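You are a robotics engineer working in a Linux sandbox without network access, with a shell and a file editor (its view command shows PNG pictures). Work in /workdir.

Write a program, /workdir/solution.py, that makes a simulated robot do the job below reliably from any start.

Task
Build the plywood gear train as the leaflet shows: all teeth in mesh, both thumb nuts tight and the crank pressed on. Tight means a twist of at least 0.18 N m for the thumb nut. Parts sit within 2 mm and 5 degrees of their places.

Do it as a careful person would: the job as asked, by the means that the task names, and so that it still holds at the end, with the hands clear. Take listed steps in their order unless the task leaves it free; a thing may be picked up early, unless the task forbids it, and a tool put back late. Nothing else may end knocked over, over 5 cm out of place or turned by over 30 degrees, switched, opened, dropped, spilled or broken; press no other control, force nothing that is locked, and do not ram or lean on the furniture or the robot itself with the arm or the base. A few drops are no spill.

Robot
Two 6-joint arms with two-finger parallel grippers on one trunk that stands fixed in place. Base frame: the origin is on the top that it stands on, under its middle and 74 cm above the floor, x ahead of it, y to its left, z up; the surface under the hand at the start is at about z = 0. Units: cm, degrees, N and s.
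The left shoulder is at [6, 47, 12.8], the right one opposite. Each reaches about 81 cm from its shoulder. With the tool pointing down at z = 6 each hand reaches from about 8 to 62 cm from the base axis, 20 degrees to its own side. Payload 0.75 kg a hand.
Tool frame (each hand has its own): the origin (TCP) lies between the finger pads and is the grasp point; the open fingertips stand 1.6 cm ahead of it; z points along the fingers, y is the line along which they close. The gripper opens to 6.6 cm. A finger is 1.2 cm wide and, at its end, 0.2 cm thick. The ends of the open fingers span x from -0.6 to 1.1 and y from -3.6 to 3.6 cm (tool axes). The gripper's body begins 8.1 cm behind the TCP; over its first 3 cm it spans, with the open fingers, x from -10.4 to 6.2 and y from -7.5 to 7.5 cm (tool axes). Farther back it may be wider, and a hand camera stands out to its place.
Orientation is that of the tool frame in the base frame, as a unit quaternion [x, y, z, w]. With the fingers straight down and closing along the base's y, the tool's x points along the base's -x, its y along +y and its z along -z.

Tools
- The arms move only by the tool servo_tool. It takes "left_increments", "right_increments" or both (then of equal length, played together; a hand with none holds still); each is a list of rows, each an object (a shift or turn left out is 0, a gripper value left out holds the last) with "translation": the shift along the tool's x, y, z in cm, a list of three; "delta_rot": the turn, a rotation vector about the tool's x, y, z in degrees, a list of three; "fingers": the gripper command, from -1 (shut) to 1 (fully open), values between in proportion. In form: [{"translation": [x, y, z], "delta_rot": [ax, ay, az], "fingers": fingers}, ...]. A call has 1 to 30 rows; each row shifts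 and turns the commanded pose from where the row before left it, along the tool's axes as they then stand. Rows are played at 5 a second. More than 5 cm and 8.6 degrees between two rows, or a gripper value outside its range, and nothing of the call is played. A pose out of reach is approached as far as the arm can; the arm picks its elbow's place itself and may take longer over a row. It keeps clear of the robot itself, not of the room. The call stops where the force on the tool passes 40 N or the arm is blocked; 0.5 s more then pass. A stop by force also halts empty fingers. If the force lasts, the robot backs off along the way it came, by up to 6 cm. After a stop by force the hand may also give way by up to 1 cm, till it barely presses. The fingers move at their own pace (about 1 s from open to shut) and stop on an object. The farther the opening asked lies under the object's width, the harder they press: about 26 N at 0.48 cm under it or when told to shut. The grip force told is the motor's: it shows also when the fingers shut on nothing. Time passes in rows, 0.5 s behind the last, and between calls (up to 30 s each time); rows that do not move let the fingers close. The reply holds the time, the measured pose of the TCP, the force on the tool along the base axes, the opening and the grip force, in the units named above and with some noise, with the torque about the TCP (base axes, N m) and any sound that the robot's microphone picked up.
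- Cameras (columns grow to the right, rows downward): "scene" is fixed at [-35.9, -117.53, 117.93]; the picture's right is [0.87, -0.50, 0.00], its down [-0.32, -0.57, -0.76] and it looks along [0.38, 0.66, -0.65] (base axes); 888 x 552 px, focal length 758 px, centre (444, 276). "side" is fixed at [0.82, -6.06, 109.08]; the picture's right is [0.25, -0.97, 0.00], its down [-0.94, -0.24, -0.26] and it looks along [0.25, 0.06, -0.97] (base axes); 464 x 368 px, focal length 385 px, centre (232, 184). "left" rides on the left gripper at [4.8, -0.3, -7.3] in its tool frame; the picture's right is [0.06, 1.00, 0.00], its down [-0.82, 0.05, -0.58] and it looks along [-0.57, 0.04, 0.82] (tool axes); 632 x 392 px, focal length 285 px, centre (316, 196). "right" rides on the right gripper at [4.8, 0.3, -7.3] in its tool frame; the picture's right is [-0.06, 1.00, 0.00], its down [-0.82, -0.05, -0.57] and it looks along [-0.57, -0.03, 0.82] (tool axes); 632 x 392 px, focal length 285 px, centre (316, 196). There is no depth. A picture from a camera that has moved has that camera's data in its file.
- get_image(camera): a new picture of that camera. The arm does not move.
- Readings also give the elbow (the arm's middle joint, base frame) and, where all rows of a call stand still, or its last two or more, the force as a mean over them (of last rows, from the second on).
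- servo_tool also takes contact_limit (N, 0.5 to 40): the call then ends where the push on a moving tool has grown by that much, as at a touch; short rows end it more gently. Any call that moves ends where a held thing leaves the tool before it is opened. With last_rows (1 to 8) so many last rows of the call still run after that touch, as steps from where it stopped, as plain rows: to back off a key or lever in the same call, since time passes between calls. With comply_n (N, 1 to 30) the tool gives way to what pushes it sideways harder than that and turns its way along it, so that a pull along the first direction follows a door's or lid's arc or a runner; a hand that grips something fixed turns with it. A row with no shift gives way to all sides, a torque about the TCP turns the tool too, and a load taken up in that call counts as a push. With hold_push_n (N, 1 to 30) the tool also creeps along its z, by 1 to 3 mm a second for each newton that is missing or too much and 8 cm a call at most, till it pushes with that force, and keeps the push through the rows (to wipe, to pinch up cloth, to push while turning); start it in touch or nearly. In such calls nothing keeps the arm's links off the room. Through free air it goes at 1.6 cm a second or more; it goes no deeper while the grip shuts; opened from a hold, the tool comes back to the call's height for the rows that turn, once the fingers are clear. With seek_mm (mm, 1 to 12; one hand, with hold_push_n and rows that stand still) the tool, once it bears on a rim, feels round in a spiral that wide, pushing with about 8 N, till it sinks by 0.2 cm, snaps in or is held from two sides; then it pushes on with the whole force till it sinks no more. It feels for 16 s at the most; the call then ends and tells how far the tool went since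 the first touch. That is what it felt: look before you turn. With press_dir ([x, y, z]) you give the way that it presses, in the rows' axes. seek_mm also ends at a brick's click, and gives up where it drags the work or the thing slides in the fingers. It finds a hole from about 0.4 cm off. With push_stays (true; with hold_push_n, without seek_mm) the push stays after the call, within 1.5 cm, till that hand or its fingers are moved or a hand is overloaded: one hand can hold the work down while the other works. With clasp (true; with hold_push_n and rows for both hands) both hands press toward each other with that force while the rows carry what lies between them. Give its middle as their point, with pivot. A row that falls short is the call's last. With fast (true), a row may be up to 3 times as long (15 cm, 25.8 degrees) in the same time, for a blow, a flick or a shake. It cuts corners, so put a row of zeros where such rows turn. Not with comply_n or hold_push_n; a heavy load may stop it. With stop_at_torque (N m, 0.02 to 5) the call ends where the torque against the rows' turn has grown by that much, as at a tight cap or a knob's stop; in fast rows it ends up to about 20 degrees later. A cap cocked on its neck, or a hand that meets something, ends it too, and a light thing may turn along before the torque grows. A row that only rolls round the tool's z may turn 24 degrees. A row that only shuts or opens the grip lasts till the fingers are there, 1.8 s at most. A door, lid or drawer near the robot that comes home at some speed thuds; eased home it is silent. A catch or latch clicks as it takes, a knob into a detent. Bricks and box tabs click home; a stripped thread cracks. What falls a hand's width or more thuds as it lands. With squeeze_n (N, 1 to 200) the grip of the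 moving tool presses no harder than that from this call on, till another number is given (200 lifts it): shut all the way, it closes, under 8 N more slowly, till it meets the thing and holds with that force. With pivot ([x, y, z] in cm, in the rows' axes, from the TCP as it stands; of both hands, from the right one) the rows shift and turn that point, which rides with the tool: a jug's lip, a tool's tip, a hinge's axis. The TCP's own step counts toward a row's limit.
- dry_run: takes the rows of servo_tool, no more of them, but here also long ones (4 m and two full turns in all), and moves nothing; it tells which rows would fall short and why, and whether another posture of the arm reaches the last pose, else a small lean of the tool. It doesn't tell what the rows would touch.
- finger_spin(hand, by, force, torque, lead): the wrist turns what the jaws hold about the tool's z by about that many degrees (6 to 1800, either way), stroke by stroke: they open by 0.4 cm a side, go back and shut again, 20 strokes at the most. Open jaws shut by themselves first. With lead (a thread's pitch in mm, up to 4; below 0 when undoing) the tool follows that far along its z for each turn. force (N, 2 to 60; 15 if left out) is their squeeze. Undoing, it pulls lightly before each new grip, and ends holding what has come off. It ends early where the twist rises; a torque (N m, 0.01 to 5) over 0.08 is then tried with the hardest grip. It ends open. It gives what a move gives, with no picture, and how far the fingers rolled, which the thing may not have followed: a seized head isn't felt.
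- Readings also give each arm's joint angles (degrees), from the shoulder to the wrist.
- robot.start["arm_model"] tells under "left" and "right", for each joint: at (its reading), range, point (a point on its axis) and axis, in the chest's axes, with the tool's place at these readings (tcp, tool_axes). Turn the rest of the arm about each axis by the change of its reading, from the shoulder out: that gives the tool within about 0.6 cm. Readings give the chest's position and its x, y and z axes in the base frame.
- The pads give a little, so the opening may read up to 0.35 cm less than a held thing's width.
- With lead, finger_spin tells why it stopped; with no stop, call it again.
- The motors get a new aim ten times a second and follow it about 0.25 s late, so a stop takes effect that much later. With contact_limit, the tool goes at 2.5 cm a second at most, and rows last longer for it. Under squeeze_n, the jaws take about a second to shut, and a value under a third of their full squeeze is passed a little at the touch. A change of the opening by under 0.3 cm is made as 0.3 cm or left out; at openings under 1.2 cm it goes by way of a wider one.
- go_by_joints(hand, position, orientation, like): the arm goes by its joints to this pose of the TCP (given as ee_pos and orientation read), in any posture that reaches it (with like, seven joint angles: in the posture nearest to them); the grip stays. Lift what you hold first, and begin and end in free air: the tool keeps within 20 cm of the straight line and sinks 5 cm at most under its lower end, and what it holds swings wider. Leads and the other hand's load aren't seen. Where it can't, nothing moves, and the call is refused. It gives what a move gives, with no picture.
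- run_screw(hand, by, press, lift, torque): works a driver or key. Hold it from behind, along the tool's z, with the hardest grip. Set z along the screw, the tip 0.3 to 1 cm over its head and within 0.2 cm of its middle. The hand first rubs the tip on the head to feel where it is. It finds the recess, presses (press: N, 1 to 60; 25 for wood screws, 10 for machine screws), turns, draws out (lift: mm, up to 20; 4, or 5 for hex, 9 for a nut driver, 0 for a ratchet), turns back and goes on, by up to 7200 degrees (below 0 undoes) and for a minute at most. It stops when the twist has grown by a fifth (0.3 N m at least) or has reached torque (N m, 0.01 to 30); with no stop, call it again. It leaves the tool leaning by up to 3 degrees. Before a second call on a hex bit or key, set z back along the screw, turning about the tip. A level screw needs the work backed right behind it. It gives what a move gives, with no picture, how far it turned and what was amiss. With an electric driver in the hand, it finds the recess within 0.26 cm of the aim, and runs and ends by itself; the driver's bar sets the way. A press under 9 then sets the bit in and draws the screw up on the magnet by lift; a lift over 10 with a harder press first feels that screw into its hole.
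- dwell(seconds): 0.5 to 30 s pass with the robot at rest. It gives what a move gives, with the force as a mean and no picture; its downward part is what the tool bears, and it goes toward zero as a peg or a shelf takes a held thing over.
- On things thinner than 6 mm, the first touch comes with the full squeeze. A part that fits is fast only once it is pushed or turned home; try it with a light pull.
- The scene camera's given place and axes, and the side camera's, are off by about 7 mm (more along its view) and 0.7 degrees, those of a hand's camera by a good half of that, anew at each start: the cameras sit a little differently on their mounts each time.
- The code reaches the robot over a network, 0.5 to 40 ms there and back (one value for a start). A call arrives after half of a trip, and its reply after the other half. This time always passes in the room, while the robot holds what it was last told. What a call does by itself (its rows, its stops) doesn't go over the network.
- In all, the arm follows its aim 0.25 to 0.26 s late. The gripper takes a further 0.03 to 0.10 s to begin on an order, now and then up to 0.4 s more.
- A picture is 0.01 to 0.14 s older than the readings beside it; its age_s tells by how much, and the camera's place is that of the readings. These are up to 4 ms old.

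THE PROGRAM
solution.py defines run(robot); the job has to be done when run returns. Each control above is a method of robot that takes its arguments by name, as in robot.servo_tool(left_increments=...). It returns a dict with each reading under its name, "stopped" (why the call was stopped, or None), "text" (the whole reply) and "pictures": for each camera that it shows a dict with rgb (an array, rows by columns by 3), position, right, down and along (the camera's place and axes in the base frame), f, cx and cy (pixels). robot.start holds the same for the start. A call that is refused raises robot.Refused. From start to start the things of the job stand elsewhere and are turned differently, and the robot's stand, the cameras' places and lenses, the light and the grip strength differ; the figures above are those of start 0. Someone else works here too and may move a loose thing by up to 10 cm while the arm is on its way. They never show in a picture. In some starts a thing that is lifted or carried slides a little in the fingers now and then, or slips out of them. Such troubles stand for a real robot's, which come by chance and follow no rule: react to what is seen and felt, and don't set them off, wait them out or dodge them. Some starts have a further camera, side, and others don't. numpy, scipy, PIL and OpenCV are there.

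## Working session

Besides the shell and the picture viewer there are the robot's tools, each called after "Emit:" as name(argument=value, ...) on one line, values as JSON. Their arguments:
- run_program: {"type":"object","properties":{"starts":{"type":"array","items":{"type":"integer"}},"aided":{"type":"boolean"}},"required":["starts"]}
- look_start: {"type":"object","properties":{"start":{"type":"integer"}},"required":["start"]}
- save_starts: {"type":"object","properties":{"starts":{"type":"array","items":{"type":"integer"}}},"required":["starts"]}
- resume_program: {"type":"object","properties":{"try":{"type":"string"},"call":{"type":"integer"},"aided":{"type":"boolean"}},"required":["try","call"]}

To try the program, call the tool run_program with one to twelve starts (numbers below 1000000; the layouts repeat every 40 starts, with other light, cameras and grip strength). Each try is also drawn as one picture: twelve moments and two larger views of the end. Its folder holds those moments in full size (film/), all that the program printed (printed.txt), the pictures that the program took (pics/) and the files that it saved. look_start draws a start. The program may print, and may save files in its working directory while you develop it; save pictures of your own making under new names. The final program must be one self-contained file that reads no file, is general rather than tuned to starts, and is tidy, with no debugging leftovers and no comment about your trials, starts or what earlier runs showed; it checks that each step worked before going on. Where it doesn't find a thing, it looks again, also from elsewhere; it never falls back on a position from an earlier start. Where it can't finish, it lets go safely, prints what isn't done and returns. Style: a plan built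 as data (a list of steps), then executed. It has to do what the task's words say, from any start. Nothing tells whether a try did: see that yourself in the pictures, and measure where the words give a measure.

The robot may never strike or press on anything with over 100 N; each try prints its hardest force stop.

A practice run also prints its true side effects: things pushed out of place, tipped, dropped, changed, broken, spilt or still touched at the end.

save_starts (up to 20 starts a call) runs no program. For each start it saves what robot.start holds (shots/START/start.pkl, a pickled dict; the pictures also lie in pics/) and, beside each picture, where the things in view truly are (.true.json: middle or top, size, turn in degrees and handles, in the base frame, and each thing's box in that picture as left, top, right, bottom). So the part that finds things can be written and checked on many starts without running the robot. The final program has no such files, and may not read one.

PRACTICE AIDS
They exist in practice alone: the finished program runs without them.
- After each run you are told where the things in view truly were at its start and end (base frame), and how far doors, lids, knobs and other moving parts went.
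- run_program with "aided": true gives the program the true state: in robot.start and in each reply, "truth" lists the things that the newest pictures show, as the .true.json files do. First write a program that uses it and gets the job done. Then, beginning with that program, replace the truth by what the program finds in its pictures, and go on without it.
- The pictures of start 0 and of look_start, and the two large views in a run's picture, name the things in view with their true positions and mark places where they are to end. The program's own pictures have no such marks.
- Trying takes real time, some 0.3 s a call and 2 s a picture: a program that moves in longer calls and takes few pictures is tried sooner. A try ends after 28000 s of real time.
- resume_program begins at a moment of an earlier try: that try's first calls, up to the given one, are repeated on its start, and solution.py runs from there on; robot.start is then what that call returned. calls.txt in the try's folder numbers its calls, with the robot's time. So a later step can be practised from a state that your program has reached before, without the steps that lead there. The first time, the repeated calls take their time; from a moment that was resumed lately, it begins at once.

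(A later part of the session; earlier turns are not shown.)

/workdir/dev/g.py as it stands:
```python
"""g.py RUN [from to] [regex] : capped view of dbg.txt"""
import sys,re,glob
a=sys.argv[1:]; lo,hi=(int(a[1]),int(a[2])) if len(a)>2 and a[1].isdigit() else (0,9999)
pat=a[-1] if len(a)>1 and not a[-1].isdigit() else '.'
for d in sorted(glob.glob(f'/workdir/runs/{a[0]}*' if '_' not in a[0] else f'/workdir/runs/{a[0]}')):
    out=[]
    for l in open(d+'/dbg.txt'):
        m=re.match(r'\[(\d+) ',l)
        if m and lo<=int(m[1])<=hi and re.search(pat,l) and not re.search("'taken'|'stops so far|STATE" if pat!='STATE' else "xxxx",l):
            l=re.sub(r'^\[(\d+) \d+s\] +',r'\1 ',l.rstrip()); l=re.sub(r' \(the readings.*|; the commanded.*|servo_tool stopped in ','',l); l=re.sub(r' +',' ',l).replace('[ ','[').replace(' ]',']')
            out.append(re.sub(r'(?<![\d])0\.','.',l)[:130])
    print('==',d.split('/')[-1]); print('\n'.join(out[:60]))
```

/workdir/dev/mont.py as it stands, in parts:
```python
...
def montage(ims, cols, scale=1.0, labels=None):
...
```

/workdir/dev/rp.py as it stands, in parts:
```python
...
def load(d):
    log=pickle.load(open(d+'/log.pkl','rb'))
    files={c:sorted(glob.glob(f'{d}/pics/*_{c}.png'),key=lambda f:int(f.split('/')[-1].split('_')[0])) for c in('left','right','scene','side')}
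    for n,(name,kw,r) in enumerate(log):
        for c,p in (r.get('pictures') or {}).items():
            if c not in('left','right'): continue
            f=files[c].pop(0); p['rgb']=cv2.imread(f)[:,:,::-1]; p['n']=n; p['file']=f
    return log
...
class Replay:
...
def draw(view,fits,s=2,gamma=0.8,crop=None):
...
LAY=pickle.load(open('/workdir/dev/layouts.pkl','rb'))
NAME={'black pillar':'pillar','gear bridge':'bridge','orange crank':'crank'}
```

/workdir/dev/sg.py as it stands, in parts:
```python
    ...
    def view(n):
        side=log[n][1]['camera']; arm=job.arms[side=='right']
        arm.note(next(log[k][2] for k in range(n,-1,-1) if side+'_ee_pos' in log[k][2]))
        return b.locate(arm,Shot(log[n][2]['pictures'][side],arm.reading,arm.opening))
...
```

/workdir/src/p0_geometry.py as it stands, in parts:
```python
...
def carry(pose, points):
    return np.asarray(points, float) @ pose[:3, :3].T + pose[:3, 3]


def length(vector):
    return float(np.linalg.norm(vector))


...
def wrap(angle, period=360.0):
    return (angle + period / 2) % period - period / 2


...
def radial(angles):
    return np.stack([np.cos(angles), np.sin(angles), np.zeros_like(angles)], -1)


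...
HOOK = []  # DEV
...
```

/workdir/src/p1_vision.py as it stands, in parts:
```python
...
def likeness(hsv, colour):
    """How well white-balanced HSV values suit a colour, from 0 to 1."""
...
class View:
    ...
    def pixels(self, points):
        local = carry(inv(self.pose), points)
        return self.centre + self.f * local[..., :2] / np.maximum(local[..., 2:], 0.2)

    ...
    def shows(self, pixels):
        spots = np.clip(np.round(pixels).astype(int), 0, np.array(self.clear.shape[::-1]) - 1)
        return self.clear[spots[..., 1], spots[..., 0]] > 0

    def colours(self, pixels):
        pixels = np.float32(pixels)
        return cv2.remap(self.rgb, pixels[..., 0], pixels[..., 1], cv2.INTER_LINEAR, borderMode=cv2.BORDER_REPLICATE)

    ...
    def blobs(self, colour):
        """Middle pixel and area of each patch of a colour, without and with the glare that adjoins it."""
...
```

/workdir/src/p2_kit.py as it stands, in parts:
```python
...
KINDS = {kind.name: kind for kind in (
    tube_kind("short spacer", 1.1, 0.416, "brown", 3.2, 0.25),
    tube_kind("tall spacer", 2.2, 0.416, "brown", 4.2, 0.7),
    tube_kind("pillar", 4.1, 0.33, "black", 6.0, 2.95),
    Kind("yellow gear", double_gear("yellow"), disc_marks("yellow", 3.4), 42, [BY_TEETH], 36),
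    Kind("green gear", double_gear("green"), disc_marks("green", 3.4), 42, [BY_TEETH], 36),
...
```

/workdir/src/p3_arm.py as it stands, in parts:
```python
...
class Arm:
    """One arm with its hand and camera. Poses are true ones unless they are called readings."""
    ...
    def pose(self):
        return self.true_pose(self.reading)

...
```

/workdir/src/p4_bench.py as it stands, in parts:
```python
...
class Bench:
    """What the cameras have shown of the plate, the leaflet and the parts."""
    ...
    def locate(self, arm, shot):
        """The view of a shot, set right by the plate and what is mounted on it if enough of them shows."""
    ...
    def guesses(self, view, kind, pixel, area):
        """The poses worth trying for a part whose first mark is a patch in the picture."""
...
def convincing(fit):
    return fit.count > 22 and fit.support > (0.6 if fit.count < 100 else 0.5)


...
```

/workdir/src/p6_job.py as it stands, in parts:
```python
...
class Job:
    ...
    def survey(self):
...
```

View /workdir/tmp/m.png

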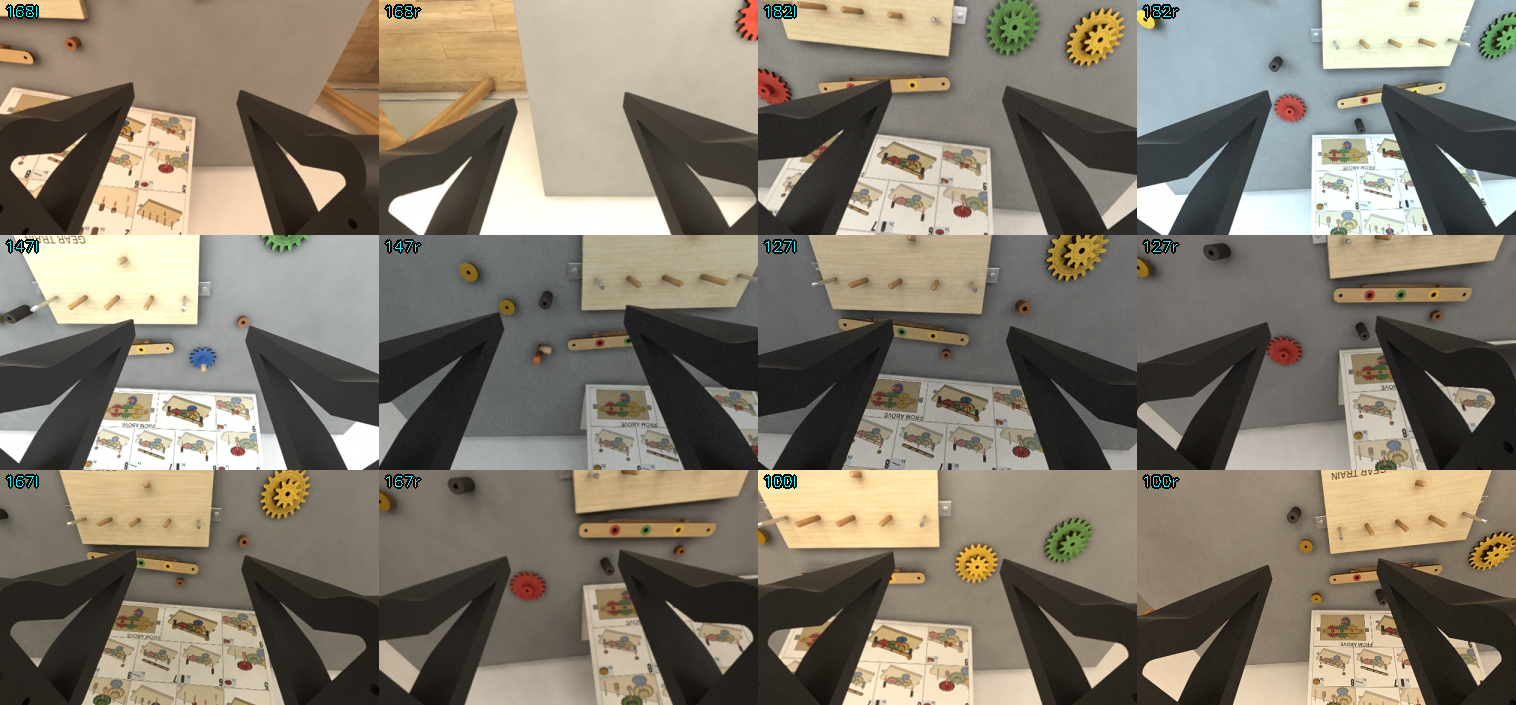

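```bash
cd /workdir; rm -rf src_bak_038; cp -r src src_bak_038
```

```text
(no output)
```

Emit:
run_program(starts=[58,47,168,182,147,151,106,127,167,128,100,184])

```text
start 58: the program ran to its end; ended at 836 s after 519 calls; force stops 0; side effects: none; picture: runs/043_start58/film.png
truly, at the start (base frame, cm): short spacer middle [12.6, -6.2, 0.6], turned 52.0 degrees; tall spacer middle [21.9, -6.9, 1.1], turned -150.0 degrees; black pillar middle [27.7, -56.8, 2.1], turned -34.0 degrees; black pillar middle [41.1, -46.9, 2.1], turned 65.0 degrees; blue gear middle [22.8, 17.1, 2.2], turned -98.0 degrees; yellow gear middle [50.6, 29.7, 0.9], turned 8.0 degrees; green gear middle [39.9, 17.1, 0.9], turned 62.0 degrees; red gear middle [22.1, -32.3, 0.9], turned 60.0 degrees; gear bridge middle [46.8, -11.4, 1.7], turned -99.0 degrees; thumb nut middle [40.4, -37.3, 0.7], turned 126.0 degrees; thumb nut middle [45.6, -28.0, 0.7], turned -68.0 degrees; orange crank middle [26.4, -47.5, 1.0], turned -90.0 degrees; bridge rest middle [46.8, -11.4, 0.7], turned -99.0 degrees; leaflet middle [64.0, -18.2, 13.3], turned -94.0 degrees
truly, at the end (base frame, cm): short spacer middle [35.0, -10.5, 2.4], turned 51.0 degrees; tall spacer middle [35.0, -16.1, 2.9], turned -115.0 degrees; black pillar middle [35.0, -21.2, 3.9], turned 54.0 degrees; black pillar middle [35.0, 1.2, 3.9], turned 89.0 degrees; blue gear middle [29.1, -7.9, 4.0], turned -110.0 degrees; yellow gear middle [35.0, -4.5, 2.7], turned -24.0 degrees; green gear middle [35.0, -10.5, 3.8], turned 83.0 degrees; red gear middle [35.0, -16.1, 4.9], turned 64.0 degrees; gear bridge middle [34.9, -10.0, 6.2], turned -90.0 degrees; thumb nut middle [35.0, -21.2, 7.2], turned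 152.0 degrees; thumb nut middle [35.0, 1.2, 7.2], turned -83.0 degrees; orange crank middle [29.1, -9.1, 6.3], turned -90.0 degrees
1 troubles

start 47: the program ran to its end; ended at 825 s after 515 calls; force stops 1, the hardest at 42 N; side effects: none; picture: runs/043_start47/film.png
truly, at the start (base frame, cm): short spacer middle [44.6, 17.3, 0.6], turned -83.0 degrees; tall spacer middle [33.8, 30.7, 1.1], turned -144.0 degrees; black pillar middle [29.7, -19.6, 2.1], turned -45.0 degrees; black pillar middle [45.5, 2.1, 2.1], turned -99.0 degrees; blue gear middle [46.2, 45.6, 2.2], turned 8.0 degrees; yellow gear middle [25.1, 36.8, 0.9], turned -107.0 degrees; green gear middle [1.1, 30.9, 0.9], turned 81.0 degrees; red gear middle [49.5, -14.8, 0.9], turned -23.0 degrees; gear bridge middle [39.2, 9.2, 1.7], turned -96.0 degrees; thumb nut middle [11.8, -35.7, 0.7], turned -114.0 degrees; thumb nut middle [30.6, -33.0, 0.7], turned -44.0 degrees; orange crank middle [14.3, -26.1, 1.0], turned 31.0 degrees; bridge rest middle [39.2, 9.2, 0.7], turned -96.0 degrees; leaflet middle [61.5, 17.7, 13.3], turned -93.0 degrees
truly, at the end (base frame, cm): black pillar middle [30.0, -1.2, 3.9], turned 4.0 degrees; black pillar middle [30.0, 21.2, 3.9], turned -98.0 degrees; blue gear middle [24.1, 12.1, 4.0], turned 12.0 degrees; yellow gear middle [30.0, 15.5, 2.7], turned -108.0 degrees; green gear middle [30.0, 9.5, 3.8], turned 72.0 degrees; red gear middle [30.0, 3.9, 4.9], turned -9.0 degrees; gear bridge middle [30.0, 10.0, 6.2], turned -90.0 degrees; thumb nut middle [30.0, -1.2, 7.2], turned -132.0 degrees; thumb nut middle [30.0, 21.2, 7.2], turned 17.0 degrees; orange crank middle [24.1, 10.9, 6.3], turned -89.0 degrees; bridge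 rest middle [39.2, 9.2, 0.7], turned -96.0 degrees
1 troubles

start 168: the program ran to its end; ended at 737 s after 406 calls; force stops 0; side effects: none; picture: runs/043_start168/film.png
truly, at the start (base frame, cm): short spacer middle [13.0, 0.6, 0.6], turned 52.0 degrees; tall spacer middle [39.4, 19.8, 1.1], turned -117.0 degrees; black pillar middle [18.9, -32.0, 2.1], turned -133.0 degrees; black pillar middle [16.4, 5.6, 2.1], turned 81.0 degrees; blue gear middle [28.7, 29.6, 2.2], turned 33.0 degrees; yellow gear middle [9.5, 16.5, 0.9], turned 44.0 degrees; green gear middle [27.5, 43.9, 0.9], turned -134.0 degrees; red gear middle [34.9, -20.3, 0.9], turned -108.0 degrees; gear bridge middle [41.0, -0.7, 1.7], turned -95.0 degrees; thumb nut middle [22.4, -12.2, 0.7], turned 128.0 degrees; thumb nut middle [4.0, -31.6, 0.7], turned 52.0 degrees; orange crank middle [33.2, -10.6, 1.0], turned -70.0 degrees; leaflet middle [62.6, 21.8, 13.3], turned -101.0 degrees
truly, at the end (base frame, cm): short spacer middle [30.0, 9.5, 2.4], turned 16.0 degrees; tall spacer middle [30.0, 3.9, 2.9], turned -141.0 degrees; black pillar middle [18.9, -32.0, 2.1], turned -133.0 degrees; black pillar middle [16.4, 5.6, 2.1], turned 81.0 degrees; blue gear middle [28.7, 29.6, 2.2], turned 33.0 degrees; yellow gear middle [9.5, 16.5, 0.9], turned 44.0 degrees; green gear middle [27.5, 43.9, 0.9], turned -134.0 degrees; red gear middle [34.9, -20.3, 0.9], turned -108.0 degrees; gear bridge middle [41.0, -0.7, 1.7], turned -95.0 degrees; thumb nut middle [22.4, -12.2, 0.7], turned 128.0 degrees; thumb nut middle [4.0, -31.6, 0.7], turned 52.0 degrees; orange crank middle [33.2, -10.6, 1.0], turned -70.0 degrees; leaflet middle [62.6, 21.8, 13.3], turned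 -101.0 degrees
Stopped, because the yellow gear was not found. Not done: mount the yellow gear on the left axle; mount the blue gear on the front axle; mount the green gear on the middle axle; mount the red gear on the right axle; mount the pillar on the left stud; mount the pillar on the right stud; mount the bridge on the studs; mount the thumb nut on the left stud; tighten the thumb nut on the left stud; mount the thumb nut on the right stud; tighten the thumb nut on the right stud; mount the crank on the shaft; press the crank on the shaft
6 troubles

start 182: the program ran to its end; ended at 786 s after 487 calls; force stops 0; side effects: none; picture: runs/043_start182/film.png
truly, at the start (base frame, cm): short spacer middle [21.6, 25.3, 0.6], turned -66.0 degrees; tall spacer middle [16.2, 18.0, 1.1], turned 65.0 degrees; black pillar middle [49.8, -9.5, 2.1], turned 1.0 degrees; black pillar middle [33.8, -27.9, 2.1], turned -91.0 degrees; blue gear middle [12.3, -0.7, 2.2], turned -143.0 degrees; yellow gear middle [30.2, 32.2, 0.9], turned -4.0 degrees; green gear middle [29.9, 18.3, 0.9], turned -13.0 degrees; red gear middle [45.2, -26.7, 0.9], turned -147.0 degrees; gear bridge middle [41.7, -3.1, 1.7], turned -81.0 degrees; thumb nut middle [21.5, -28.7, 0.7], turned 47.0 degrees; thumb nut middle [25.9, -49.3, 0.7], turned -32.0 degrees; orange crank middle [6.1, -10.3, 1.0], turned -142.0 degrees; bridge rest middle [41.7, -3.1, 0.7], turned -81.0 degrees; leaflet middle [63.8, -1.1, 13.3], turned -92.0 degrees
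truly, at the end (base frame, cm): short spacer middle [30.0, -5.5, 2.4], turned -80.0 degrees; tall spacer middle [30.0, -11.1, 2.9], turned 64.0 degrees; black pillar middle [30.0, 6.2, 3.9], turned 13.0 degrees; black pillar middle [30.0, -16.2, 3.9], turned -43.0 degrees; blue gear middle [24.1, -2.9, 4.0], turned -128.0 degrees; yellow gear middle [30.0, 0.5, 2.7], turned -48.0 degrees; green gear middle [30.0, -5.5, 3.8], turned -28.0 degrees; red gear middle [30.0, -11.1, 4.9], turned -115.0 degrees; gear bridge middle [30.0, -5.1, 6.2], turned -90.0 degrees; thumb nut middle [30.0, 6.2, 7.2], turned 7.0 degrees; thumb nut middle [30.0, -16.2, 7.2], turned 22.0 degrees; orange crank middle [24.1, -4.0, 6.3], turned -90.0 degrees
0 troubles

start 147: the program ran to its end; ended at 819 s after 504 calls; force stops 0; side effects: none; picture: runs/043_start147/film.png
truly, at the start (base frame, cm): short spacer middle [40.1, 27.4, 0.6], turned -41.0 degrees; tall spacer middle [23.8, 52.5, 1.1], turned -86.0 degrees; black pillar middle [24.4, -17.1, 2.1], turned -151.0 degrees; black pillar middle [38.0, -14.6, 2.1], turned -148.0 degrees; blue gear middle [49.6, 20.0, 2.2], turned -111.0 degrees; yellow gear middle [5.0, 13.4, 0.9], turned -137.0 degrees; green gear middle [23.9, 31.3, 0.9], turned 34.0 degrees; red gear middle [14.3, -6.6, 0.9], turned -104.0 degrees; gear bridge middle [46.4, 1.3, 1.7], turned -86.0 degrees; thumb nut middle [33.7, -26.7, 0.7], turned 111.0 degrees; thumb nut middle [39.5, -21.8, 0.7], turned -83.0 degrees; orange crank middle [50.2, -16.7, 1.0], turned 160.0 degrees; bridge rest middle [46.4, 1.3, 0.7], turned -86.0 degrees; leaflet middle [70.3, 13.4, 13.3], turned -93.0 degrees
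truly, at the end (base frame, cm): short spacer middle [35.0, 4.5, 2.4], turned -40.0 degrees; tall spacer middle [35.0, -1.1, 2.9], turned -74.0 degrees; black pillar middle [35.0, -6.2, 3.9], turned -103.0 degrees; black pillar middle [35.0, 16.2, 3.9], turned -148.0 degrees; blue gear middle [29.1, 7.1, 4.0], turned -111.0 degrees; yellow gear middle [35.0, 10.5, 2.7], turned -132.0 degrees; green gear middle [35.0, 4.5, 3.8], turned 30.0 degrees; red gear middle [35.0, -1.1, 4.9], turned -109.0 degrees; gear bridge middle [35.0, 5.0, 6.2], turned -90.0 degrees; thumb nut middle [35.0, -6.2, 7.2], turned -140.0 degrees; thumb nut middle [35.0, 16.2, 7.2], turned -60.0 degrees; orange crank middle [29.1, 5.9, 6.3], turned -89.0 degrees
1 troubles

start 151: the program ran to its end; ended at 819 s after 502 calls; force stops 0; side effects: none; picture: runs/043_start151/film.png
truly, at the start (base frame, cm): short spacer middle [26.4, 38.0, 0.6], turned 64.0 degrees; tall spacer middle [28.9, 13.0, 1.1], turned 67.0 degrees; black pillar middle [38.8, -27.5, 2.1], turned 139.0 degrees; black pillar middle [32.6, -49.9, 2.1], turned 149.0 degrees; blue gear middle [47.5, 11.7, 2.2], turned -167.0 degrees; yellow gear middle [33.4, 25.6, 0.9], turned 120.0 degrees; green gear middle [7.6, 25.1, 0.9], turned -164.0 degrees; red gear middle [16.8, -32.5, 0.9], turned -49.0 degrees; gear bridge middle [44.6, -8.8, 1.7], turned -89.0 degrees; thumb nut middle [32.6, -33.2, 0.7], turned -90.0 degrees; thumb nut middle [25.6, -42.7, 0.7], turned 127.0 degrees; orange crank middle [43.0, -36.9, 1.0], turned -158.0 degrees; bridge rest middle [44.6, -8.8, 0.7], turned -89.0 degrees; leaflet middle [63.2, -9.5, 13.3], turned -88.0 degrees
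truly, at the end (base frame, cm): short spacer middle [35.0, -5.5, 2.4], turned 37.0 degrees; tall spacer middle [35.0, -11.1, 2.9], turned 64.0 degrees; black pillar middle [35.0, 6.2, 3.9], turned 167.0 degrees; black pillar middle [35.0, -16.2, 3.9], turned -128.0 degrees; blue gear middle [29.1, -2.9, 4.0], turned 177.0 degrees; yellow gear middle [35.0, 0.5, 2.7], turned 96.0 degrees; green gear middle [35.0, -5.5, 3.8], turned 168.0 degrees; red gear middle [35.0, -11.1, 4.9], turned -43.0 degrees; gear bridge middle [35.0, -5.0, 6.2], turned -90.0 degrees; thumb nut middle [35.0, 6.2, 7.2], turned -68.0 degrees; thumb nut middle [35.0, -16.2, 7.2], turned -117.0 degrees; orange crank middle [29.1, -4.0, 6.3], turned -89.0 degrees
3 troubles

start 106: the program ran to its end; ended at 731 s after 462 calls; force stops 0; side effects: none; picture: runs/043_start106/film.png
truly, at the start (base frame, cm): short spacer middle [22.9, 38.5, 0.6], turned -144.0 degrees; tall spacer middle [20.4, 33.4, 1.1], turned 62.0 degrees; black pillar middle [15.7, -19.3, 2.1], turned -92.0 degrees; black pillar middle [16.9, -28.6, 2.1], turned 101.0 degrees; blue gear middle [30.7, 32.8, 2.2], turned 23.0 degrees; yellow gear middle [47.9, 19.9, 0.9], turned 92.0 degrees; green gear middle [59.4, 32.2, 0.9], turned -126.0 degrees; red gear middle [26.4, -26.0, 0.9], turned 125.0 degrees; gear bridge middle [50.3, -2.2, 1.7], turned -97.0 degrees; thumb nut middle [54.6, -17.9, 0.7], turned -7.0 degrees; thumb nut middle [26.8, -36.9, 0.7], turned -105.0 degrees; orange crank middle [37.9, -24.8, 1.0], turned 125.0 degrees; bridge rest middle [50.3, -2.2, 0.7], turned -97.0 degrees; leaflet middle [68.7, 2.2, 13.3], turned -92.0 degrees
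truly, at the end (base frame, cm): black pillar middle [35.1, 11.2, 3.9], turned -93.0 degrees; black pillar middle [35.0, -11.2, 3.9], turned 137.0 degrees; blue gear middle [29.1, 2.1, 4.0], turned 27.0 degrees; yellow gear middle [35.0, 5.5, 2.7], turned 96.0 degrees; green gear middle [35.0, -0.5, 3.8], turned -157.0 degrees; red gear middle [35.0, -6.1, 4.9], turned 157.0 degrees; gear bridge middle [35.0, 0.0, 6.2], turned -90.0 degrees; thumb nut middle [35.0, 11.2, 7.2], turned 56.0 degrees; thumb nut middle [35.0, -11.2, 7.2], turned -5.0 degrees; orange crank middle [29.1, 1.0, 6.3], turned -89.0 degrees
0 troubles

start 127: the program ran to its end; ended at 786 s after 491 calls; force stops 0; side effects: none; picture: runs/043_start127/film.png
truly, at the start (base frame, cm): short spacer middle [44.6, 17.3, 0.6], turned -83.0 degrees; tall spacer middle [33.8, 30.7, 1.1], turned -144.0 degrees; black pillar middle [29.7, -19.6, 2.1], turned -45.0 degrees; black pillar middle [45.5, 2.1, 2.1], turned -99.0 degrees; blue gear middle [46.2, 45.6, 2.2], turned 8.0 degrees; yellow gear middle [25.1, 36.8, 0.9], turned -107.0 degrees; green gear middle [1.1, 30.9, 0.9], turned 81.0 degrees; red gear middle [49.5, -14.8, 0.9], turned -23.0 degrees; gear bridge middle [39.2, 9.2, 1.7], turned -96.0 degrees; thumb nut middle [11.8, -35.7, 0.7], turned -114.0 degrees; thumb nut middle [30.6, -33.0, 0.7], turned -44.0 degrees; orange crank middle [14.3, -26.1, 1.0], turned 31.0 degrees; bridge rest middle [39.2, 9.2, 0.7], turned -96.0 degrees; leaflet middle [61.5, 17.7, 13.3], turned -93.0 degrees
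truly, at the end (base frame, cm): tall spacer middle [30.0, 3.9, 2.9], turned -170.0 degrees; black pillar middle [30.0, -1.2, 3.9], turned -32.0 degrees; black pillar middle [30.1, 21.2, 3.9], turned -98.0 degrees; blue gear middle [24.1, 12.1, 4.0], turned 0.0 degrees; yellow gear middle [30.0, 15.5, 2.7], turned -120.0 degrees; green gear middle [30.0, 9.5, 3.8], turned 76.0 degrees; red gear middle [30.0, 3.9, 4.9], turned 9.0 degrees; gear bridge middle [29.9, 10.0, 6.2], turned -90.0 degrees; thumb nut middle [30.0, -1.2, 7.2], turned -125.0 degrees; thumb nut middle [30.0, 21.2, 7.2], turned -7.0 degrees; orange crank middle [24.1, 10.9, 6.3], turned -89.0 degrees; bridge rest middle [39.2, 9.2, 0.7], turned -96.0 degrees
0 troubles

start 167: the program ran to its end; ended at 815 s after 493 calls; force stops 0; side effects: none; picture: runs/043_start167/film.png
truly, at the start (base frame, cm): short spacer middle [44.6, 17.3, 0.6], turned -83.0 degrees; tall spacer middle [33.8, 30.7, 1.1], turned -144.0 degrees; black pillar middle [29.7, -19.6, 2.1], turned -45.0 degrees; black pillar middle [45.5, 2.1, 2.1], turned -99.0 degrees; blue gear middle [46.2, 45.6, 2.2], turned 8.0 degrees; yellow gear middle [25.1, 36.8, 0.9], turned -107.0 degrees; green gear middle [1.1, 30.9, 0.9], turned 81.0 degrees; red gear middle [49.5, -14.8, 0.9], turned -23.0 degrees; gear bridge middle [39.2, 9.2, 1.7], turned -96.0 degrees; thumb nut middle [11.8, -35.7, 0.7], turned -114.0 degrees; thumb nut middle [30.6, -33.0, 0.7], turned -44.0 degrees; orange crank middle [14.3, -26.1, 1.0], turned 31.0 degrees; bridge rest middle [39.2, 9.2, 0.7], turned -96.0 degrees; leaflet middle [61.5, 17.7, 13.3], turned -93.0 degrees
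truly, at the end (base frame, cm): tall spacer middle [30.0, 3.9, 2.9], turned -169.0 degrees; black pillar middle [30.0, -1.2, 3.9], turned 17.0 degrees; black pillar middle [30.0, 21.2, 3.9], turned -97.0 degrees; blue gear middle [24.1, 12.1, 4.0], turned 1.0 degrees; yellow gear middle [30.0, 15.5, 2.7], turned -120.0 degrees; green gear middle [30.0, 9.5, 3.8], turned 78.0 degrees; red gear middle [30.0, 3.9, 4.9], turned -14.0 degrees; gear bridge middle [30.0, 9.9, 6.2], turned -90.0 degrees; thumb nut middle [30.0, -1.2, 7.2], turned -127.0 degrees; thumb nut middle [30.0, 21.2, 7.2], turned -15.0 degrees; orange crank middle [24.1, 10.9, 6.3], turned -90.0 degrees; bridge rest middle [39.2, 9.2, 0.7], turned -96.0 degrees
0 troubles

start 128: the program ran to its end; ended at 727 s after 471 calls; force stops 0; side effects: none; picture: runs/043_start128/film.png
truly, at the start (base frame, cm): short spacer middle [13.0, 0.6, 0.6], turned 52.0 degrees; tall spacer middle [39.4, 19.8, 1.1], turned -117.0 degrees; black pillar middle [18.9, -32.0, 2.1], turned -133.0 degrees; black pillar middle [16.4, 5.6, 2.1], turned 81.0 degrees; blue gear middle [28.7, 29.6, 2.2], turned 33.0 degrees; yellow gear middle [9.5, 16.5, 0.9], turned 44.0 degrees; green gear middle [27.5, 43.8, 0.9], turned -134.0 degrees; red gear middle [34.9, -20.3, 0.9], turned -108.0 degrees; gear bridge middle [41.0, -0.8, 1.7], turned -95.0 degrees; thumb nut middle [22.4, -12.2, 0.7], turned 128.0 degrees; thumb nut middle [4.0, -31.6, 0.7], turned 52.0 degrees; orange crank middle [33.2, -10.6, 1.0], turned -70.0 degrees; bridge rest middle [41.0, -0.8, 0.7], turned -95.0 degrees; leaflet middle [62.6, 21.8, 13.3], turned -101.0 degrees
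truly, at the end (base frame, cm): short spacer middle [30.0, 9.5, 2.4], turned 52.0 degrees; tall spacer middle [30.0, 3.9, 2.9], turned -140.0 degrees; black pillar middle [30.0, -1.2, 3.9], turned -72.0 degrees; black pillar middle [30.0, 21.1, 3.9], turned 82.0 degrees; blue gear middle [24.1, 12.1, 4.0], turned 43.0 degrees; yellow gear middle [30.0, 15.5, 2.7], turned 47.0 degrees; green gear middle [30.0, 9.5, 3.8], turned -169.0 degrees; red gear middle [30.0, 3.9, 4.9], turned -76.0 degrees; gear bridge middle [30.0, 10.0, 6.2], turned -90.0 degrees; thumb nut middle [30.0, 21.2, 7.2], turned 139.0 degrees; thumb nut middle [30.0, -1.2, 7.2], turned 58.0 degrees; orange crank middle [24.1, 10.9, 6.3], turned -89.0 degrees; leaflet middle [62.6, 21.8, 13.3], turned -101.0 degrees
0 troubles

start 100: the program ran to its end; ended at 742 s after 476 calls; force stops 0; side effects: none; picture: runs/043_start100/film.png
truly, at the start (base frame, cm): short spacer middle [7.0, 10.9, 0.6], turned -9.0 degrees; tall spacer middle [21.3, 19.5, 1.1], turned -145.0 degrees; black pillar middle [52.8, -7.3, 2.1], turned 31.0 degrees; black pillar middle [31.6, -24.2, 2.1], turned 43.0 degrees; blue gear middle [21.1, 28.8, 2.2], turned -171.0 degrees; yellow gear middle [44.3, 15.8, 0.9], turned 70.0 degrees; green gear middle [39.8, 33.2, 0.9], turned 120.0 degrees; red gear middle [18.4, -3.4, 0.9], turned -63.0 degrees; gear bridge middle [46.5, -7.0, 1.7], turned -90.0 degrees; thumb nut middle [52.4, -23.4, 0.7], turned -9.0 degrees; thumb nut middle [38.2, -23.4, 0.7], turned 1.0 degrees; orange crank middle [20.2, -20.5, 1.0], turned 159.0 degrees; bridge rest middle [46.5, -7.0, 0.7], turned -90.0 degrees; leaflet middle [69.0, -5.8, 13.3], turned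 -97.0 degrees
truly, at the end (base frame, cm): short spacer middle [35.0, -5.5, 2.4], turned 12.0 degrees; tall spacer middle [35.0, -11.1, 2.9], turned -120.0 degrees; black pillar middle [35.0, 6.2, 3.9], turned 42.0 degrees; black pillar middle [35.0, -16.2, 3.9], turned 66.0 degrees; blue gear middle [29.1, -2.9, 4.0], turned -180.0 degrees; yellow gear middle [35.0, 0.5, 2.7], turned 24.0 degrees; green gear middle [35.0, -5.5, 3.8], turned 97.0 degrees; red gear middle [35.0, -11.1, 4.9], turned -64.0 degrees; gear bridge middle [35.0, -5.1, 6.2], turned -90.0 degrees; thumb nut middle [35.0, -16.2, 7.2], turned 3.0 degrees; thumb nut middle [35.0, 6.2, 7.2], turned 12.0 degrees; orange crank middle [29.1, -4.1, 6.3], turned -89.0 degrees
1 troubles

start 184: the program ran to its end; ended at 754 s after 478 calls; force stops 0; side effects: none; picture: runs/043_start184/film.png
truly, at the start (base frame, cm): short spacer middle [15.5, -7.1, 0.6], turned -6.0 degrees; tall spacer middle [7.7, 3.0, 1.1], turned 87.0 degrees; black pillar middle [23.2, -27.5, 2.1], turned 89.0 degrees; black pillar middle [24.6, -43.9, 2.1], turned -34.0 degrees; blue gear middle [19.8, 22.2, 2.2], turned -146.0 degrees; yellow gear middle [40.8, 35.3, 0.9], turned 64.0 degrees; green gear middle [42.0, 19.9, 0.9], turned 36.0 degrees; red gear middle [36.0, -31.7, 0.9], turned -134.0 degrees; gear bridge middle [41.3, -7.3, 1.7], turned -93.0 degrees; thumb nut middle [46.4, -20.3, 0.7], turned -6.0 degrees; thumb nut middle [17.3, -37.1, 0.7], turned 22.0 degrees; orange crank middle [12.2, -19.3, 1.0], turned -139.0 degrees; bridge rest middle [41.3, -7.3, 0.7], turned -93.0 degrees; leaflet middle [65.9, 4.5, 13.3], turned -91.0 degrees
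truly, at the end (base frame, cm): short spacer middle [30.0, -5.5, 2.4], turned -7.0 degrees; tall spacer middle [30.0, -11.1, 2.9], turned 87.0 degrees; black pillar middle [30.0, 6.2, 3.9], turned 101.0 degrees; black pillar middle [30.0, -16.2, 3.9], turned 38.0 degrees; blue gear middle [24.1, -2.9, 4.0], turned -153.0 degrees; yellow gear middle [30.0, 0.5, 2.7], turned 24.0 degrees; green gear middle [30.0, -5.5, 3.8], turned 23.0 degrees; red gear middle [30.0, -11.1, 4.9], turned -103.0 degrees; gear bridge middle [30.0, -5.0, 6.2], turned -90.0 degrees; thumb nut middle [30.0, 6.2, 7.2], turned 13.0 degrees; thumb nut middle [30.0, -16.2, 7.2], turned 31.0 degrees; orange crank middle [24.1, -4.0, 6.3], turned -91.0 degrees
0 troubles
```

```bash
cd /workdir; python dev/g.py 043 'TROUBLE|REACH|REFUSED|RETRY|left the tool|STOPPED' | grep -v "twist\|torque" | cut -c1-200 | head -60; cat dev/ov.py; ls runs/043_start168/pics | head -30
```

```text
== 043_start100
59 TROUBLE the tall spacer is no longer where it was
== 043_start106
== 043_start127
222 RETRY mount the bridge on the studs
232 RETRY mount the bridge on the studs
== 043_start128
154 RETRY mount the red gear on the right axle
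== 043_start147
109 TROUBLE the green gear is no longer where it was
134 RETRY mount the green gear on the middle axle
== 043_start151
97 TROUBLE the yellow gear is no longer where it was
152 TROUBLE the green gear is no longer where it was
264 RETRY mount the bridge on the studs
290 STOPPED row 18 (right hand): the held thing left the tool
290 TROUBLE the right arm was stopped: stopped in row 18 (right hand): the held thing left the tool
== 043_start167
142 RETRY mount the green gear on the middle axle
== 043_start168
106 TROUBLE the yellow gear was not found
165 TROUBLE the yellow gear was not found
224 TROUBLE the yellow gear was not found
283 TROUBLE the yellow gear was not found
342 TROUBLE the yellow gear was not found
401 TROUBLE the yellow gear was not found
== 043_start182
== 043_start184
38 RETRY mount the short spacer on the middle axle
== 043_start47
60 RETRY mount the tall spacer on the right axle
237 RETRY mount the bridge on the studs
456 STOPPED row 2 (right hand): the force on the tool passed its limit at 42 N
456 TROUBLE the right arm was stopped: stopped in row 2 (right hand): the force on the tool passed its limit at 42 N
== 043_start58
179 TROUBLE the red gear is no longer where it was
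"""ov.py RUN call call ... [--crop] : pictures with the fits drawn in"""
from rp import *
d=sys.argv[1]; d=d if '/' in d else '/workdir/runs/'+d
log=load(d); ov=pickle.load(open(d+'/ov.pkl','rb')); args=sys.argv[2:]
opt={a.split('=')[0]:eval(a.split('=')[1]) for a in args if '=' in a}
ns=[n for a in args if '=' not in a for n in (range(int(a.split('-')[0]),int(a.split('-')[1])+1) if '-' in a else [int(a)]) if n<len(log) and log[n][0]=='get_image']
s=opt.get('s',1); x,y,w,h=opt.get('crop',(0,0,632,392)); ims=[]
for n in ns:
    p=list(log[n][2]['pictures'].values())[0]; im=cv2.resize(np.ascontiguousarray(p['rgb'][:,:,::-1]),None,fx=s,fy=s,interpolation=cv2.INTER_CUBIC)
    for tag,px,hit in ov.get(n,[]) if opt.get('d',1) else []:
        for q,k in zip(px,hit): cv2.circle(im,tuple(np.round(((q+.5)*s-.5)*8).astype(int)),7,((255,255,0) if tag=='locate' else (0,255,0)) if k else (255,0,255),-1,cv2.LINE_AA,3)
    ims.append(im[int(y*s):int((y+h)*s),int(x*s):int((x+w)*s)])
cv2.imwrite('/workdir/tmp/m.png',montage(ims,opt.get('c',max(1,int(1600//(w*s)))),1,ns))
000_left.json
000_left.png
000_right.json
000_right.png
000_scene.json
000_scene.png
000_side.json
000_side.png
004_right.json
004_right.png
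006_right.json
006_right.png
008_right.json
008_right.png
011_right.json
011_right.png
013_right.json
013_right.png
017_left.json
017_left.png
020_left.json
020_left.png
022_left.json
022_left.png
024_left.json
024_left.png
027_left.json
027_left.png
029_left.json
029_left.png
```

```bash
cd /workdir/dev; python ov.py 043_start168 17-27 4-13 s=0.6 d=0 c=4; python g.py 043_start168 0 60 'survey|search|locate' | cut -c1-400 | tail -8
```

```text
52 search ['yellow gear']
54 search ['yellow gear']
56 locate 489 .86 [-.01 -.04 -.04 .04 .11 .1] []
56 search ['yellow gear']
58 locate 499 .91 [-.02 -.01 -. .07 -.05 .] []
58 search ['yellow gear']
60 locate 288 .8 [.02 .04 -.07 -.15 -.03 .18] []
60 search ['yellow gear']
```

View /workdir/tmp/m.png

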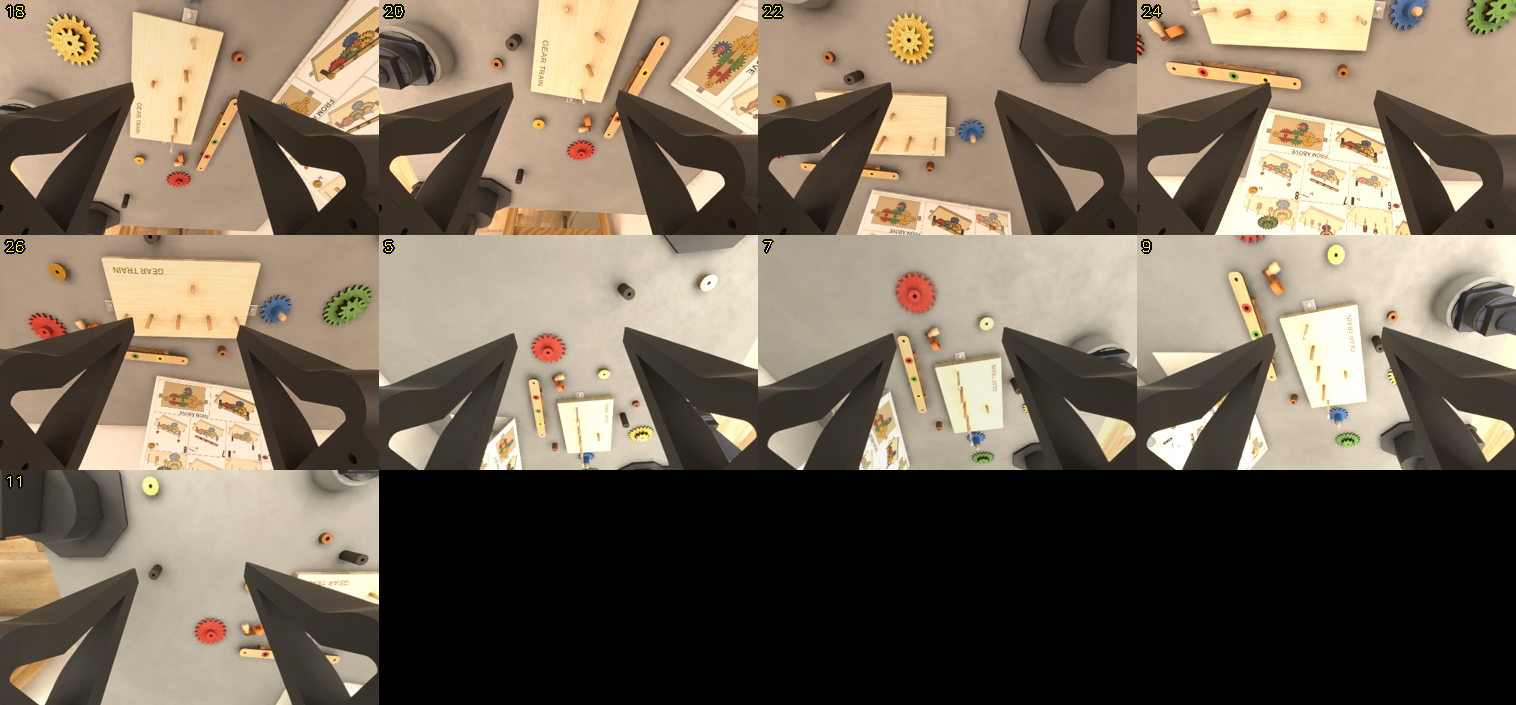

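```bash
cd /workdir/dev; cat rp.py | head -50; cat > y1.py <<'E'
from rp import *
from p6_job import *
Job.search=lambda *a:None
d='/workdir/runs/043_start168'; job=Job(Replay(d))
shots=[]
op=Arm.photograph
def ph(a):
    s=op(a); shots.append((a,s)); return s
Arm.photograph=ph
job.survey(); b=job.bench
for a in job.arms: print(a.side,a.white)
k=KINDS['yellow gear']
for a,s in shots:
    v=b.locate(a,s)
    pts=np.array([9.5,16.5,0.6])+3.2*radial(np.arange(16)*np.pi/8)
    px=v.pixels(pts[None]); 
    if v.shows(px).mean()<0.5: continue
    rgb=v.colours(px); hsv=cv2.cvtColor(rgb,cv2.COLOR_RGB2HSV)[0]
    raw=s.picture['rgb'][px[0,:,1].astype(int).clip(0,391),px[0,:,0].astype(int).clip(0,631)]
    print(a.side,np.median(hsv,0).round(2),np.median(raw,0),likeness(hsv,'yellow').mean().round(2),[(p.round().tolist(),int(ar)) for p,ar in v.blobs('yellow') if length(p-px[0].mean(0))<40])
    for p,ar in v.blobs('yellow'):
        if length(p-px[0].mean(0))<40: print('   ',[g[:3,3].round(1) for g in b.guesses(v,k,p,ar)][:2])
E
python y1.py
```

```text
import sys,pickle,glob,cv2,numpy as np
sys.path.insert(0,'/workdir/src'); sys.path.insert(0,'/workdir/dev')
from mont import montage
np.set_printoptions(precision=2,suppress=True,linewidth=200)
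def load(d):
    log=pickle.load(open(d+'/log.pkl','rb'))
    files={c:sorted(glob.glob(f'{d}/pics/*_{c}.png'),key=lambda f:int(f.split('/')[-1].split('_')[0])) for c in('left','right','scene','side')}
    for n,(name,kw,r) in enumerate(log):
        for c,p in (r.get('pictures') or {}).items():
            if c not in('left','right'): continue
            f=files[c].pop(0); p['rgb']=cv2.imread(f)[:,:,::-1]; p['n']=n; p['file']=f
    return log
class End(BaseException): pass
class Replay:
    class Refused(Exception): pass
    def __init__(s,d): s.log=load(d); s.start=s.log[0][2]; s.n=0
    def __getattr__(s,name):
        def call(**kw):
            s.n+=1
            if s.n>=len(s.log) or s.log[s.n][0]!=name: raise End(s.n)
            r=s.log[s.n][2]
            if 'refused' in r: raise s.Refused(r['refused'])
            return r
        return call
def draw(view,fits,s=2,gamma=0.8,crop=None):
    im=(np.clip(view.rgb[:,:,::-1]*0.48,0,1)**gamma*255).astype(np.uint8)
    im[view.clear==0]=im[view.clear==0]//2+np.uint8([50,0,0])
    im=cv2.resize(im,None,fx=s,fy=s,interpolation=cv2.INTER_CUBIC)
    for f in fits:
        if not hasattr(f,'debug'): continue
        for p,h in zip(*f.debug):
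            cv2.circle(im,tuple(np.round(((p+.5)*s-.5)*8).astype(int)),8,(0,255,0) if h else (255,0,255),-1,cv2.LINE_AA,3)
    if crop is not None:
        x,y,w,h=crop; x=int(np.clip(x-w/2,0,632-w));y=int(np.clip(y-h/2,0,392-h)); im=im[int(y*s):int((y+h)*s),int(x*s):int((x+w)*s)]
    return im
LAY=pickle.load(open('/workdir/dev/layouts.pkl','rb'))
NAME={'black pillar':'pillar','gear bridge':'bridge','orange crank':'crank'}
left [186.58 159.76 134.2 ]
right [201.49 189.38 167.81]
right [55.31  0.35  1.19] [237.5 219.5 122.5] 0.08 [([424.0, 356.0], 125), ([427.0, 357.0], 188), ([424.0, 365.0], 20)]
    []
    []
    []
right [50.54  0.41  1.3 ] [241. 226. 127.] 0.1 [([435.0, 329.0], 202), ([439.0, 332.0], 426)]
    []
    []
left [50.67  0.46  1.28] [241.5 193.5  94. ] 0.38 [([131.0, 65.0], 1788), ([110.0, 88.0], 47)]
    [array([ 9.3, 17.1, -0. ]), array([ 9.3, 17.1, -0. ])]
    []
left [51.04  0.51  1.26] [234.5 177.   79. ] 0.53 [([258.0, 70.0], 2019)]
    [array([ 9.5, 17. , -0. ]), array([ 9.5, 17. , -0. ])]
right [54.17  0.4   1.23] [248. 224. 121.] 0.12 [([378.0, 218.0], 367), ([399.0, 223.0], 16), ([385.0, 224.0], 916), ([394.0, 205.0], 13)]
    []
    []
    [array([ 9.5, 16.6, -0. ]), array([ 9.5, 16.6, -0. ])]
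    []
```

```bash
cd /workdir/dev; cat > y2.py <<'E'
"""colour statistics of the true parts in the survey pictures"""
from rp import *
from p6_job import *
Job.search=lambda *a:None
Bench.register=lambda *a:None
Bench.find_leaflet=lambda *a:None
op=Arm.photograph; shots=[]
def ph(a):
    s=op(a); shots.append((a,s)); return s
Arm.photograph=ph
out=[]
for d in [d for a in sys.argv[1:] for d in sorted(glob.glob(f'/workdir/runs/{a}'))]:
    s=int(d.split('start')[1]); shots.clear(); job=Job(Replay(d))
    try: job.survey()
    except End: continue
    b=job.bench
    truth={NAME.get(t['name'],t['name']):np.array(t['centre'][:2]) for t in LAY[s%40]['things']}
    ring=lambda c,r,z:np.r_[c,z]+r*radial(np.arange(24)*np.pi/12)
    P={'yellow':ring(truth['yellow gear'],3.1,.6),'green':ring(truth['green gear'],3.1,.6),'red':ring(truth['red gear'],2.6,.6),'blue':ring(truth['blue gear'],2,.6),
       'plate':carry(b.plate,ring([-3,-3],4,0)),'table':ring(truth['yellow gear'],5.5,0)}
    for a,sh in shots:
        v=b.locate(a,sh)
        for n,pts in P.items():
            px=v.pixels(pts[None])
            if v.shows(px).mean()<0.8 or length(pts.mean(0)-v.eye)>45: continue
            raw=sh.picture['rgb'][px[0,:,1].astype(int).clip(0,391),px[0,:,0].astype(int).clip(0,631)]
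            hsv=cv2.cvtColor(v.colours(px),cv2.COLOR_RGB2HSV)[0]; hsv[:,0]=wrap(hsv[:,0]-120)+120
            out.append((s,a.side,n,a.white.copy(),np.median(raw,0),np.median(hsv,0)))
pickle.dump(out,open('y2.pkl','wb'))
E
time python y2.py '043_*' '037_*' '031_*' '030_*'; python - <<'E'
import pickle,numpy as np
np.set_printoptions(precision=2,suppress=True,linewidth=200)
o=pickle.load(open('y2.pkl','rb'))
for n in ('yellow','plate','green','red','blue'):
    r=[x for x in o if x[2]==n]; w=np.array([x[3][1] for x in r]); h=np.array([x[5] for x in r]); raw=np.array([x[4] for x in r])
    print(n)
    for lo,hi in((0,90),(90,105),(105,120),(120,135),(135,150),(150,170),(170,255)):
        m=(w>=lo)&(w<hi)
        if m.any(): print('  ',lo,m.sum(),'sat',np.percentile(h[m,1],[0,10,50,90,100]),'hue',np.percentile(h[m,0],[0,50,100]),'val',np.percentile(h[m,2],[0,50,100]),np.median(raw[m],0))
E
```

```text
yellow
   105 1 sat [0.67 0.67 0.67 0.67 0.67] hue [43.31 43.31 43.31] val [1.45 1.45 1.45] [169.  138.5  54.5]
   120 9 sat [0.64 0.65 0.67 0.7  0.71] hue [43.89 44.18 44.37] val [1.36 1.45 1.58] [198.5 155.5  60. ]
   135 35 sat [0.6  0.63 0.67 0.69 0.7 ] hue [43.08 43.95 45.21] val [1.22 1.39 1.58] [206.5 165.   64.5]
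   150 31 sat [0.48 0.56 0.61 0.67 0.71] hue [43.59 45.67 50.59] val [1.15 1.36 1.55] [233.  189.5  77. ]
   170 20 sat [0.41 0.48 0.59 0.65 0.67] hue [45.07 48.76 53.36] val [1.2  1.28 1.42] [243.   209.5   88.75]
plate
   0 4 sat [0.2  0.2  0.21 0.21 0.21] hue [43.31 44.49 44.85] val [1.7  1.74 1.78] [126.75 112.25  88.5 ]
   105 2 sat [0.23 0.23 0.23 0.23 0.23] hue [39.03 39.65 40.27] val [1.68 1.7  1.72] [203.75 186.75 151.5 ]
   120 18 sat [0.14 0.17 0.22 0.22 0.23] hue [39.49 41.15 44.75] val [1.34 1.61 1.78] [208.5 192.5 158.5]
   135 55 sat [0.11 0.16 0.21 0.23 0.24] hue [37.99 41.2  62.14] val [1.41 1.56 1.82] [229.5 210.5 167.5]
   150 48 sat [0.09 0.14 0.21 0.22 0.23] hue [29.88 39.84 72.63] val [1.24 1.53 1.88] [252.75 232.25 188.25]
   170 62 sat [0.07 0.09 0.22 0.22 0.23] hue [-16.73  39.97 130.63] val [1.22 1.49 1.72] [254.  253.5 217.5]
green
   105 1 sat [0.38 0.38 0.38 0.38 0.38] hue [105.98 105.98 105.98] val [0.99 0.99 0.99] [ 82.5 117.   70.5]
   120 6 sat [0.36 0.37 0.38 0.42 0.43] hue [103.95 105.5  106.53] val [0.78 1.05 1.16] [100.5  135.25  79.75]
   135 28 sat [0.38 0.39 0.42 0.44 0.45] hue [101.69 103.52 105.31] val [0.84 0.95 1.08] [ 97.5  138.5   73.75]
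   150 31 sat [0.39 0.39 0.41 0.44 0.44] hue [100.62 103.03 104.59] val [0.82 0.91 1.05] [110.5 150.   81.5]
   170 11 sat [0.36 0.37 0.42 0.42 0.42] hue [100.77 102.11 104.64] val [0.87 0.91 1.05] [119.  169.5  95.5]
red
   0 4 sat [0.72 0.72 0.72 0.73 0.73] hue [4.91 4.96 5.12] val [1.17 1.19 1.23] [88.25 27.5  21.  ]
   120 7 sat [0.62 0.62 0.64 0.67 0.67] hue [3.83 4.4  5.06] val [1.06 1.2  1.27] [159.   60.5  49. ]
   135 34 sat [0.59 0.6  0.65 0.68 0.69] hue [3.34 4.4  5.35] val [1.04 1.18 1.35] [175.5   67.75  56.75]
   150 25 sat [0.58 0.6  0.63 0.67 0.68] hue [3.56 4.33 5.03] val [1.02 1.22 1.36] [194.   82.5  68. ]
   170 37 sat [0.53 0.58 0.63 0.67 0.67] hue [3.45 4.75 5.68] val [0.99 1.17 1.34] [218.   90.5  75.5]
blue
   105 1 sat [0.6 0.6 0.6 0.6 0.6] hue [217.53 217.53 217.53] val [0.97 0.97 0.97] [ 51.   74.5 110. ]
   120 9 sat [0.54 0.57 0.59 0.6  0.6 ] hue [216.89 217.66 217.77] val [0.99 1.05 1.21] [ 57.5  85.5 121.5]
   135 27 sat [0.54 0.55 0.57 0.6  0.6 ] hue [216.37 217.5  218.64] val [0.9  1.06 1.16] [ 68.5 100.5 138. ]
   150 28 sat [0.36 0.53 0.55 0.59 0.6 ] hue [216.01 216.94 217.9 ] val [0.96 1.04 1.2 ] [ 82.75 114.5  154.25]
   170 30 sat [0.52 0.53 0.55 0.57 0.59] hue [215.55 216.26 216.85] val [0.91 1.08 1.18] [ 91.   133.25 190.  ]
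real	4m26.379s
user	4m20.339s
sys	0m3.778s
```

```bash
cd /workdir/dev; cat > y3.py <<'E'
from rp import *
from p6_job import *
import p0_geometry as G
Job.search=lambda *a:None
d='/workdir/runs/'+sys.argv[1]; job=Job(Replay(d)); ims=[];lab=[]
def hook(tag,view,fit,kind):
    if tag=='sight' and kind.name==sys.argv[2] and hasattr(fit,'debug'):
        ims.append(draw(view,[fit],3,crop=(*view.pixels(fit.pose[:3,3]),120,120))); lab.append(f'{fit.count} {fit.support:.2f}'); print(lab[-1],fit.pose[:3,3],convincing(fit),length(fit.pose[:3,3]-view.eye))
G.HOOK[:]=[hook]
job.survey(); b=job.bench
print([(p.kind.name,p.pose[:3,3].round(1).tolist(),round(float(p.trust),2)) for p in b.noted if p.kind.name==sys.argv[2]], [p.kind.name for p in b.loose])
cv2.imwrite('/workdir/tmp/m.png',montage(ims[:12],4,1,lab[:12]))
E
python y3.py 043_start168 'yellow gear'
```

```text
61 0.21 [ 9.2  16.76 -0.34] False 40.139886174448215
14 0.05 [23.27  1.4   1.8 ] False 34.382712620203264
91 0.32 [ 9.44 16.84 -0.08] False 35.67388036801994
11 0.04 [30.67  8.9   1.81] False 48.547138686502265
38 0.23 [23.03  6.74  1.76] False 47.32506033458882
70 0.24 [ 9.36 16.96 -0.05] False 43.96628075732086
[] ['bridge', 'thumb nut', 'pillar', 'crank', 'pillar', 'short spacer', 'thumb nut', 'blue gear', 'red gear', 'tall spacer', 'green gear']
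```

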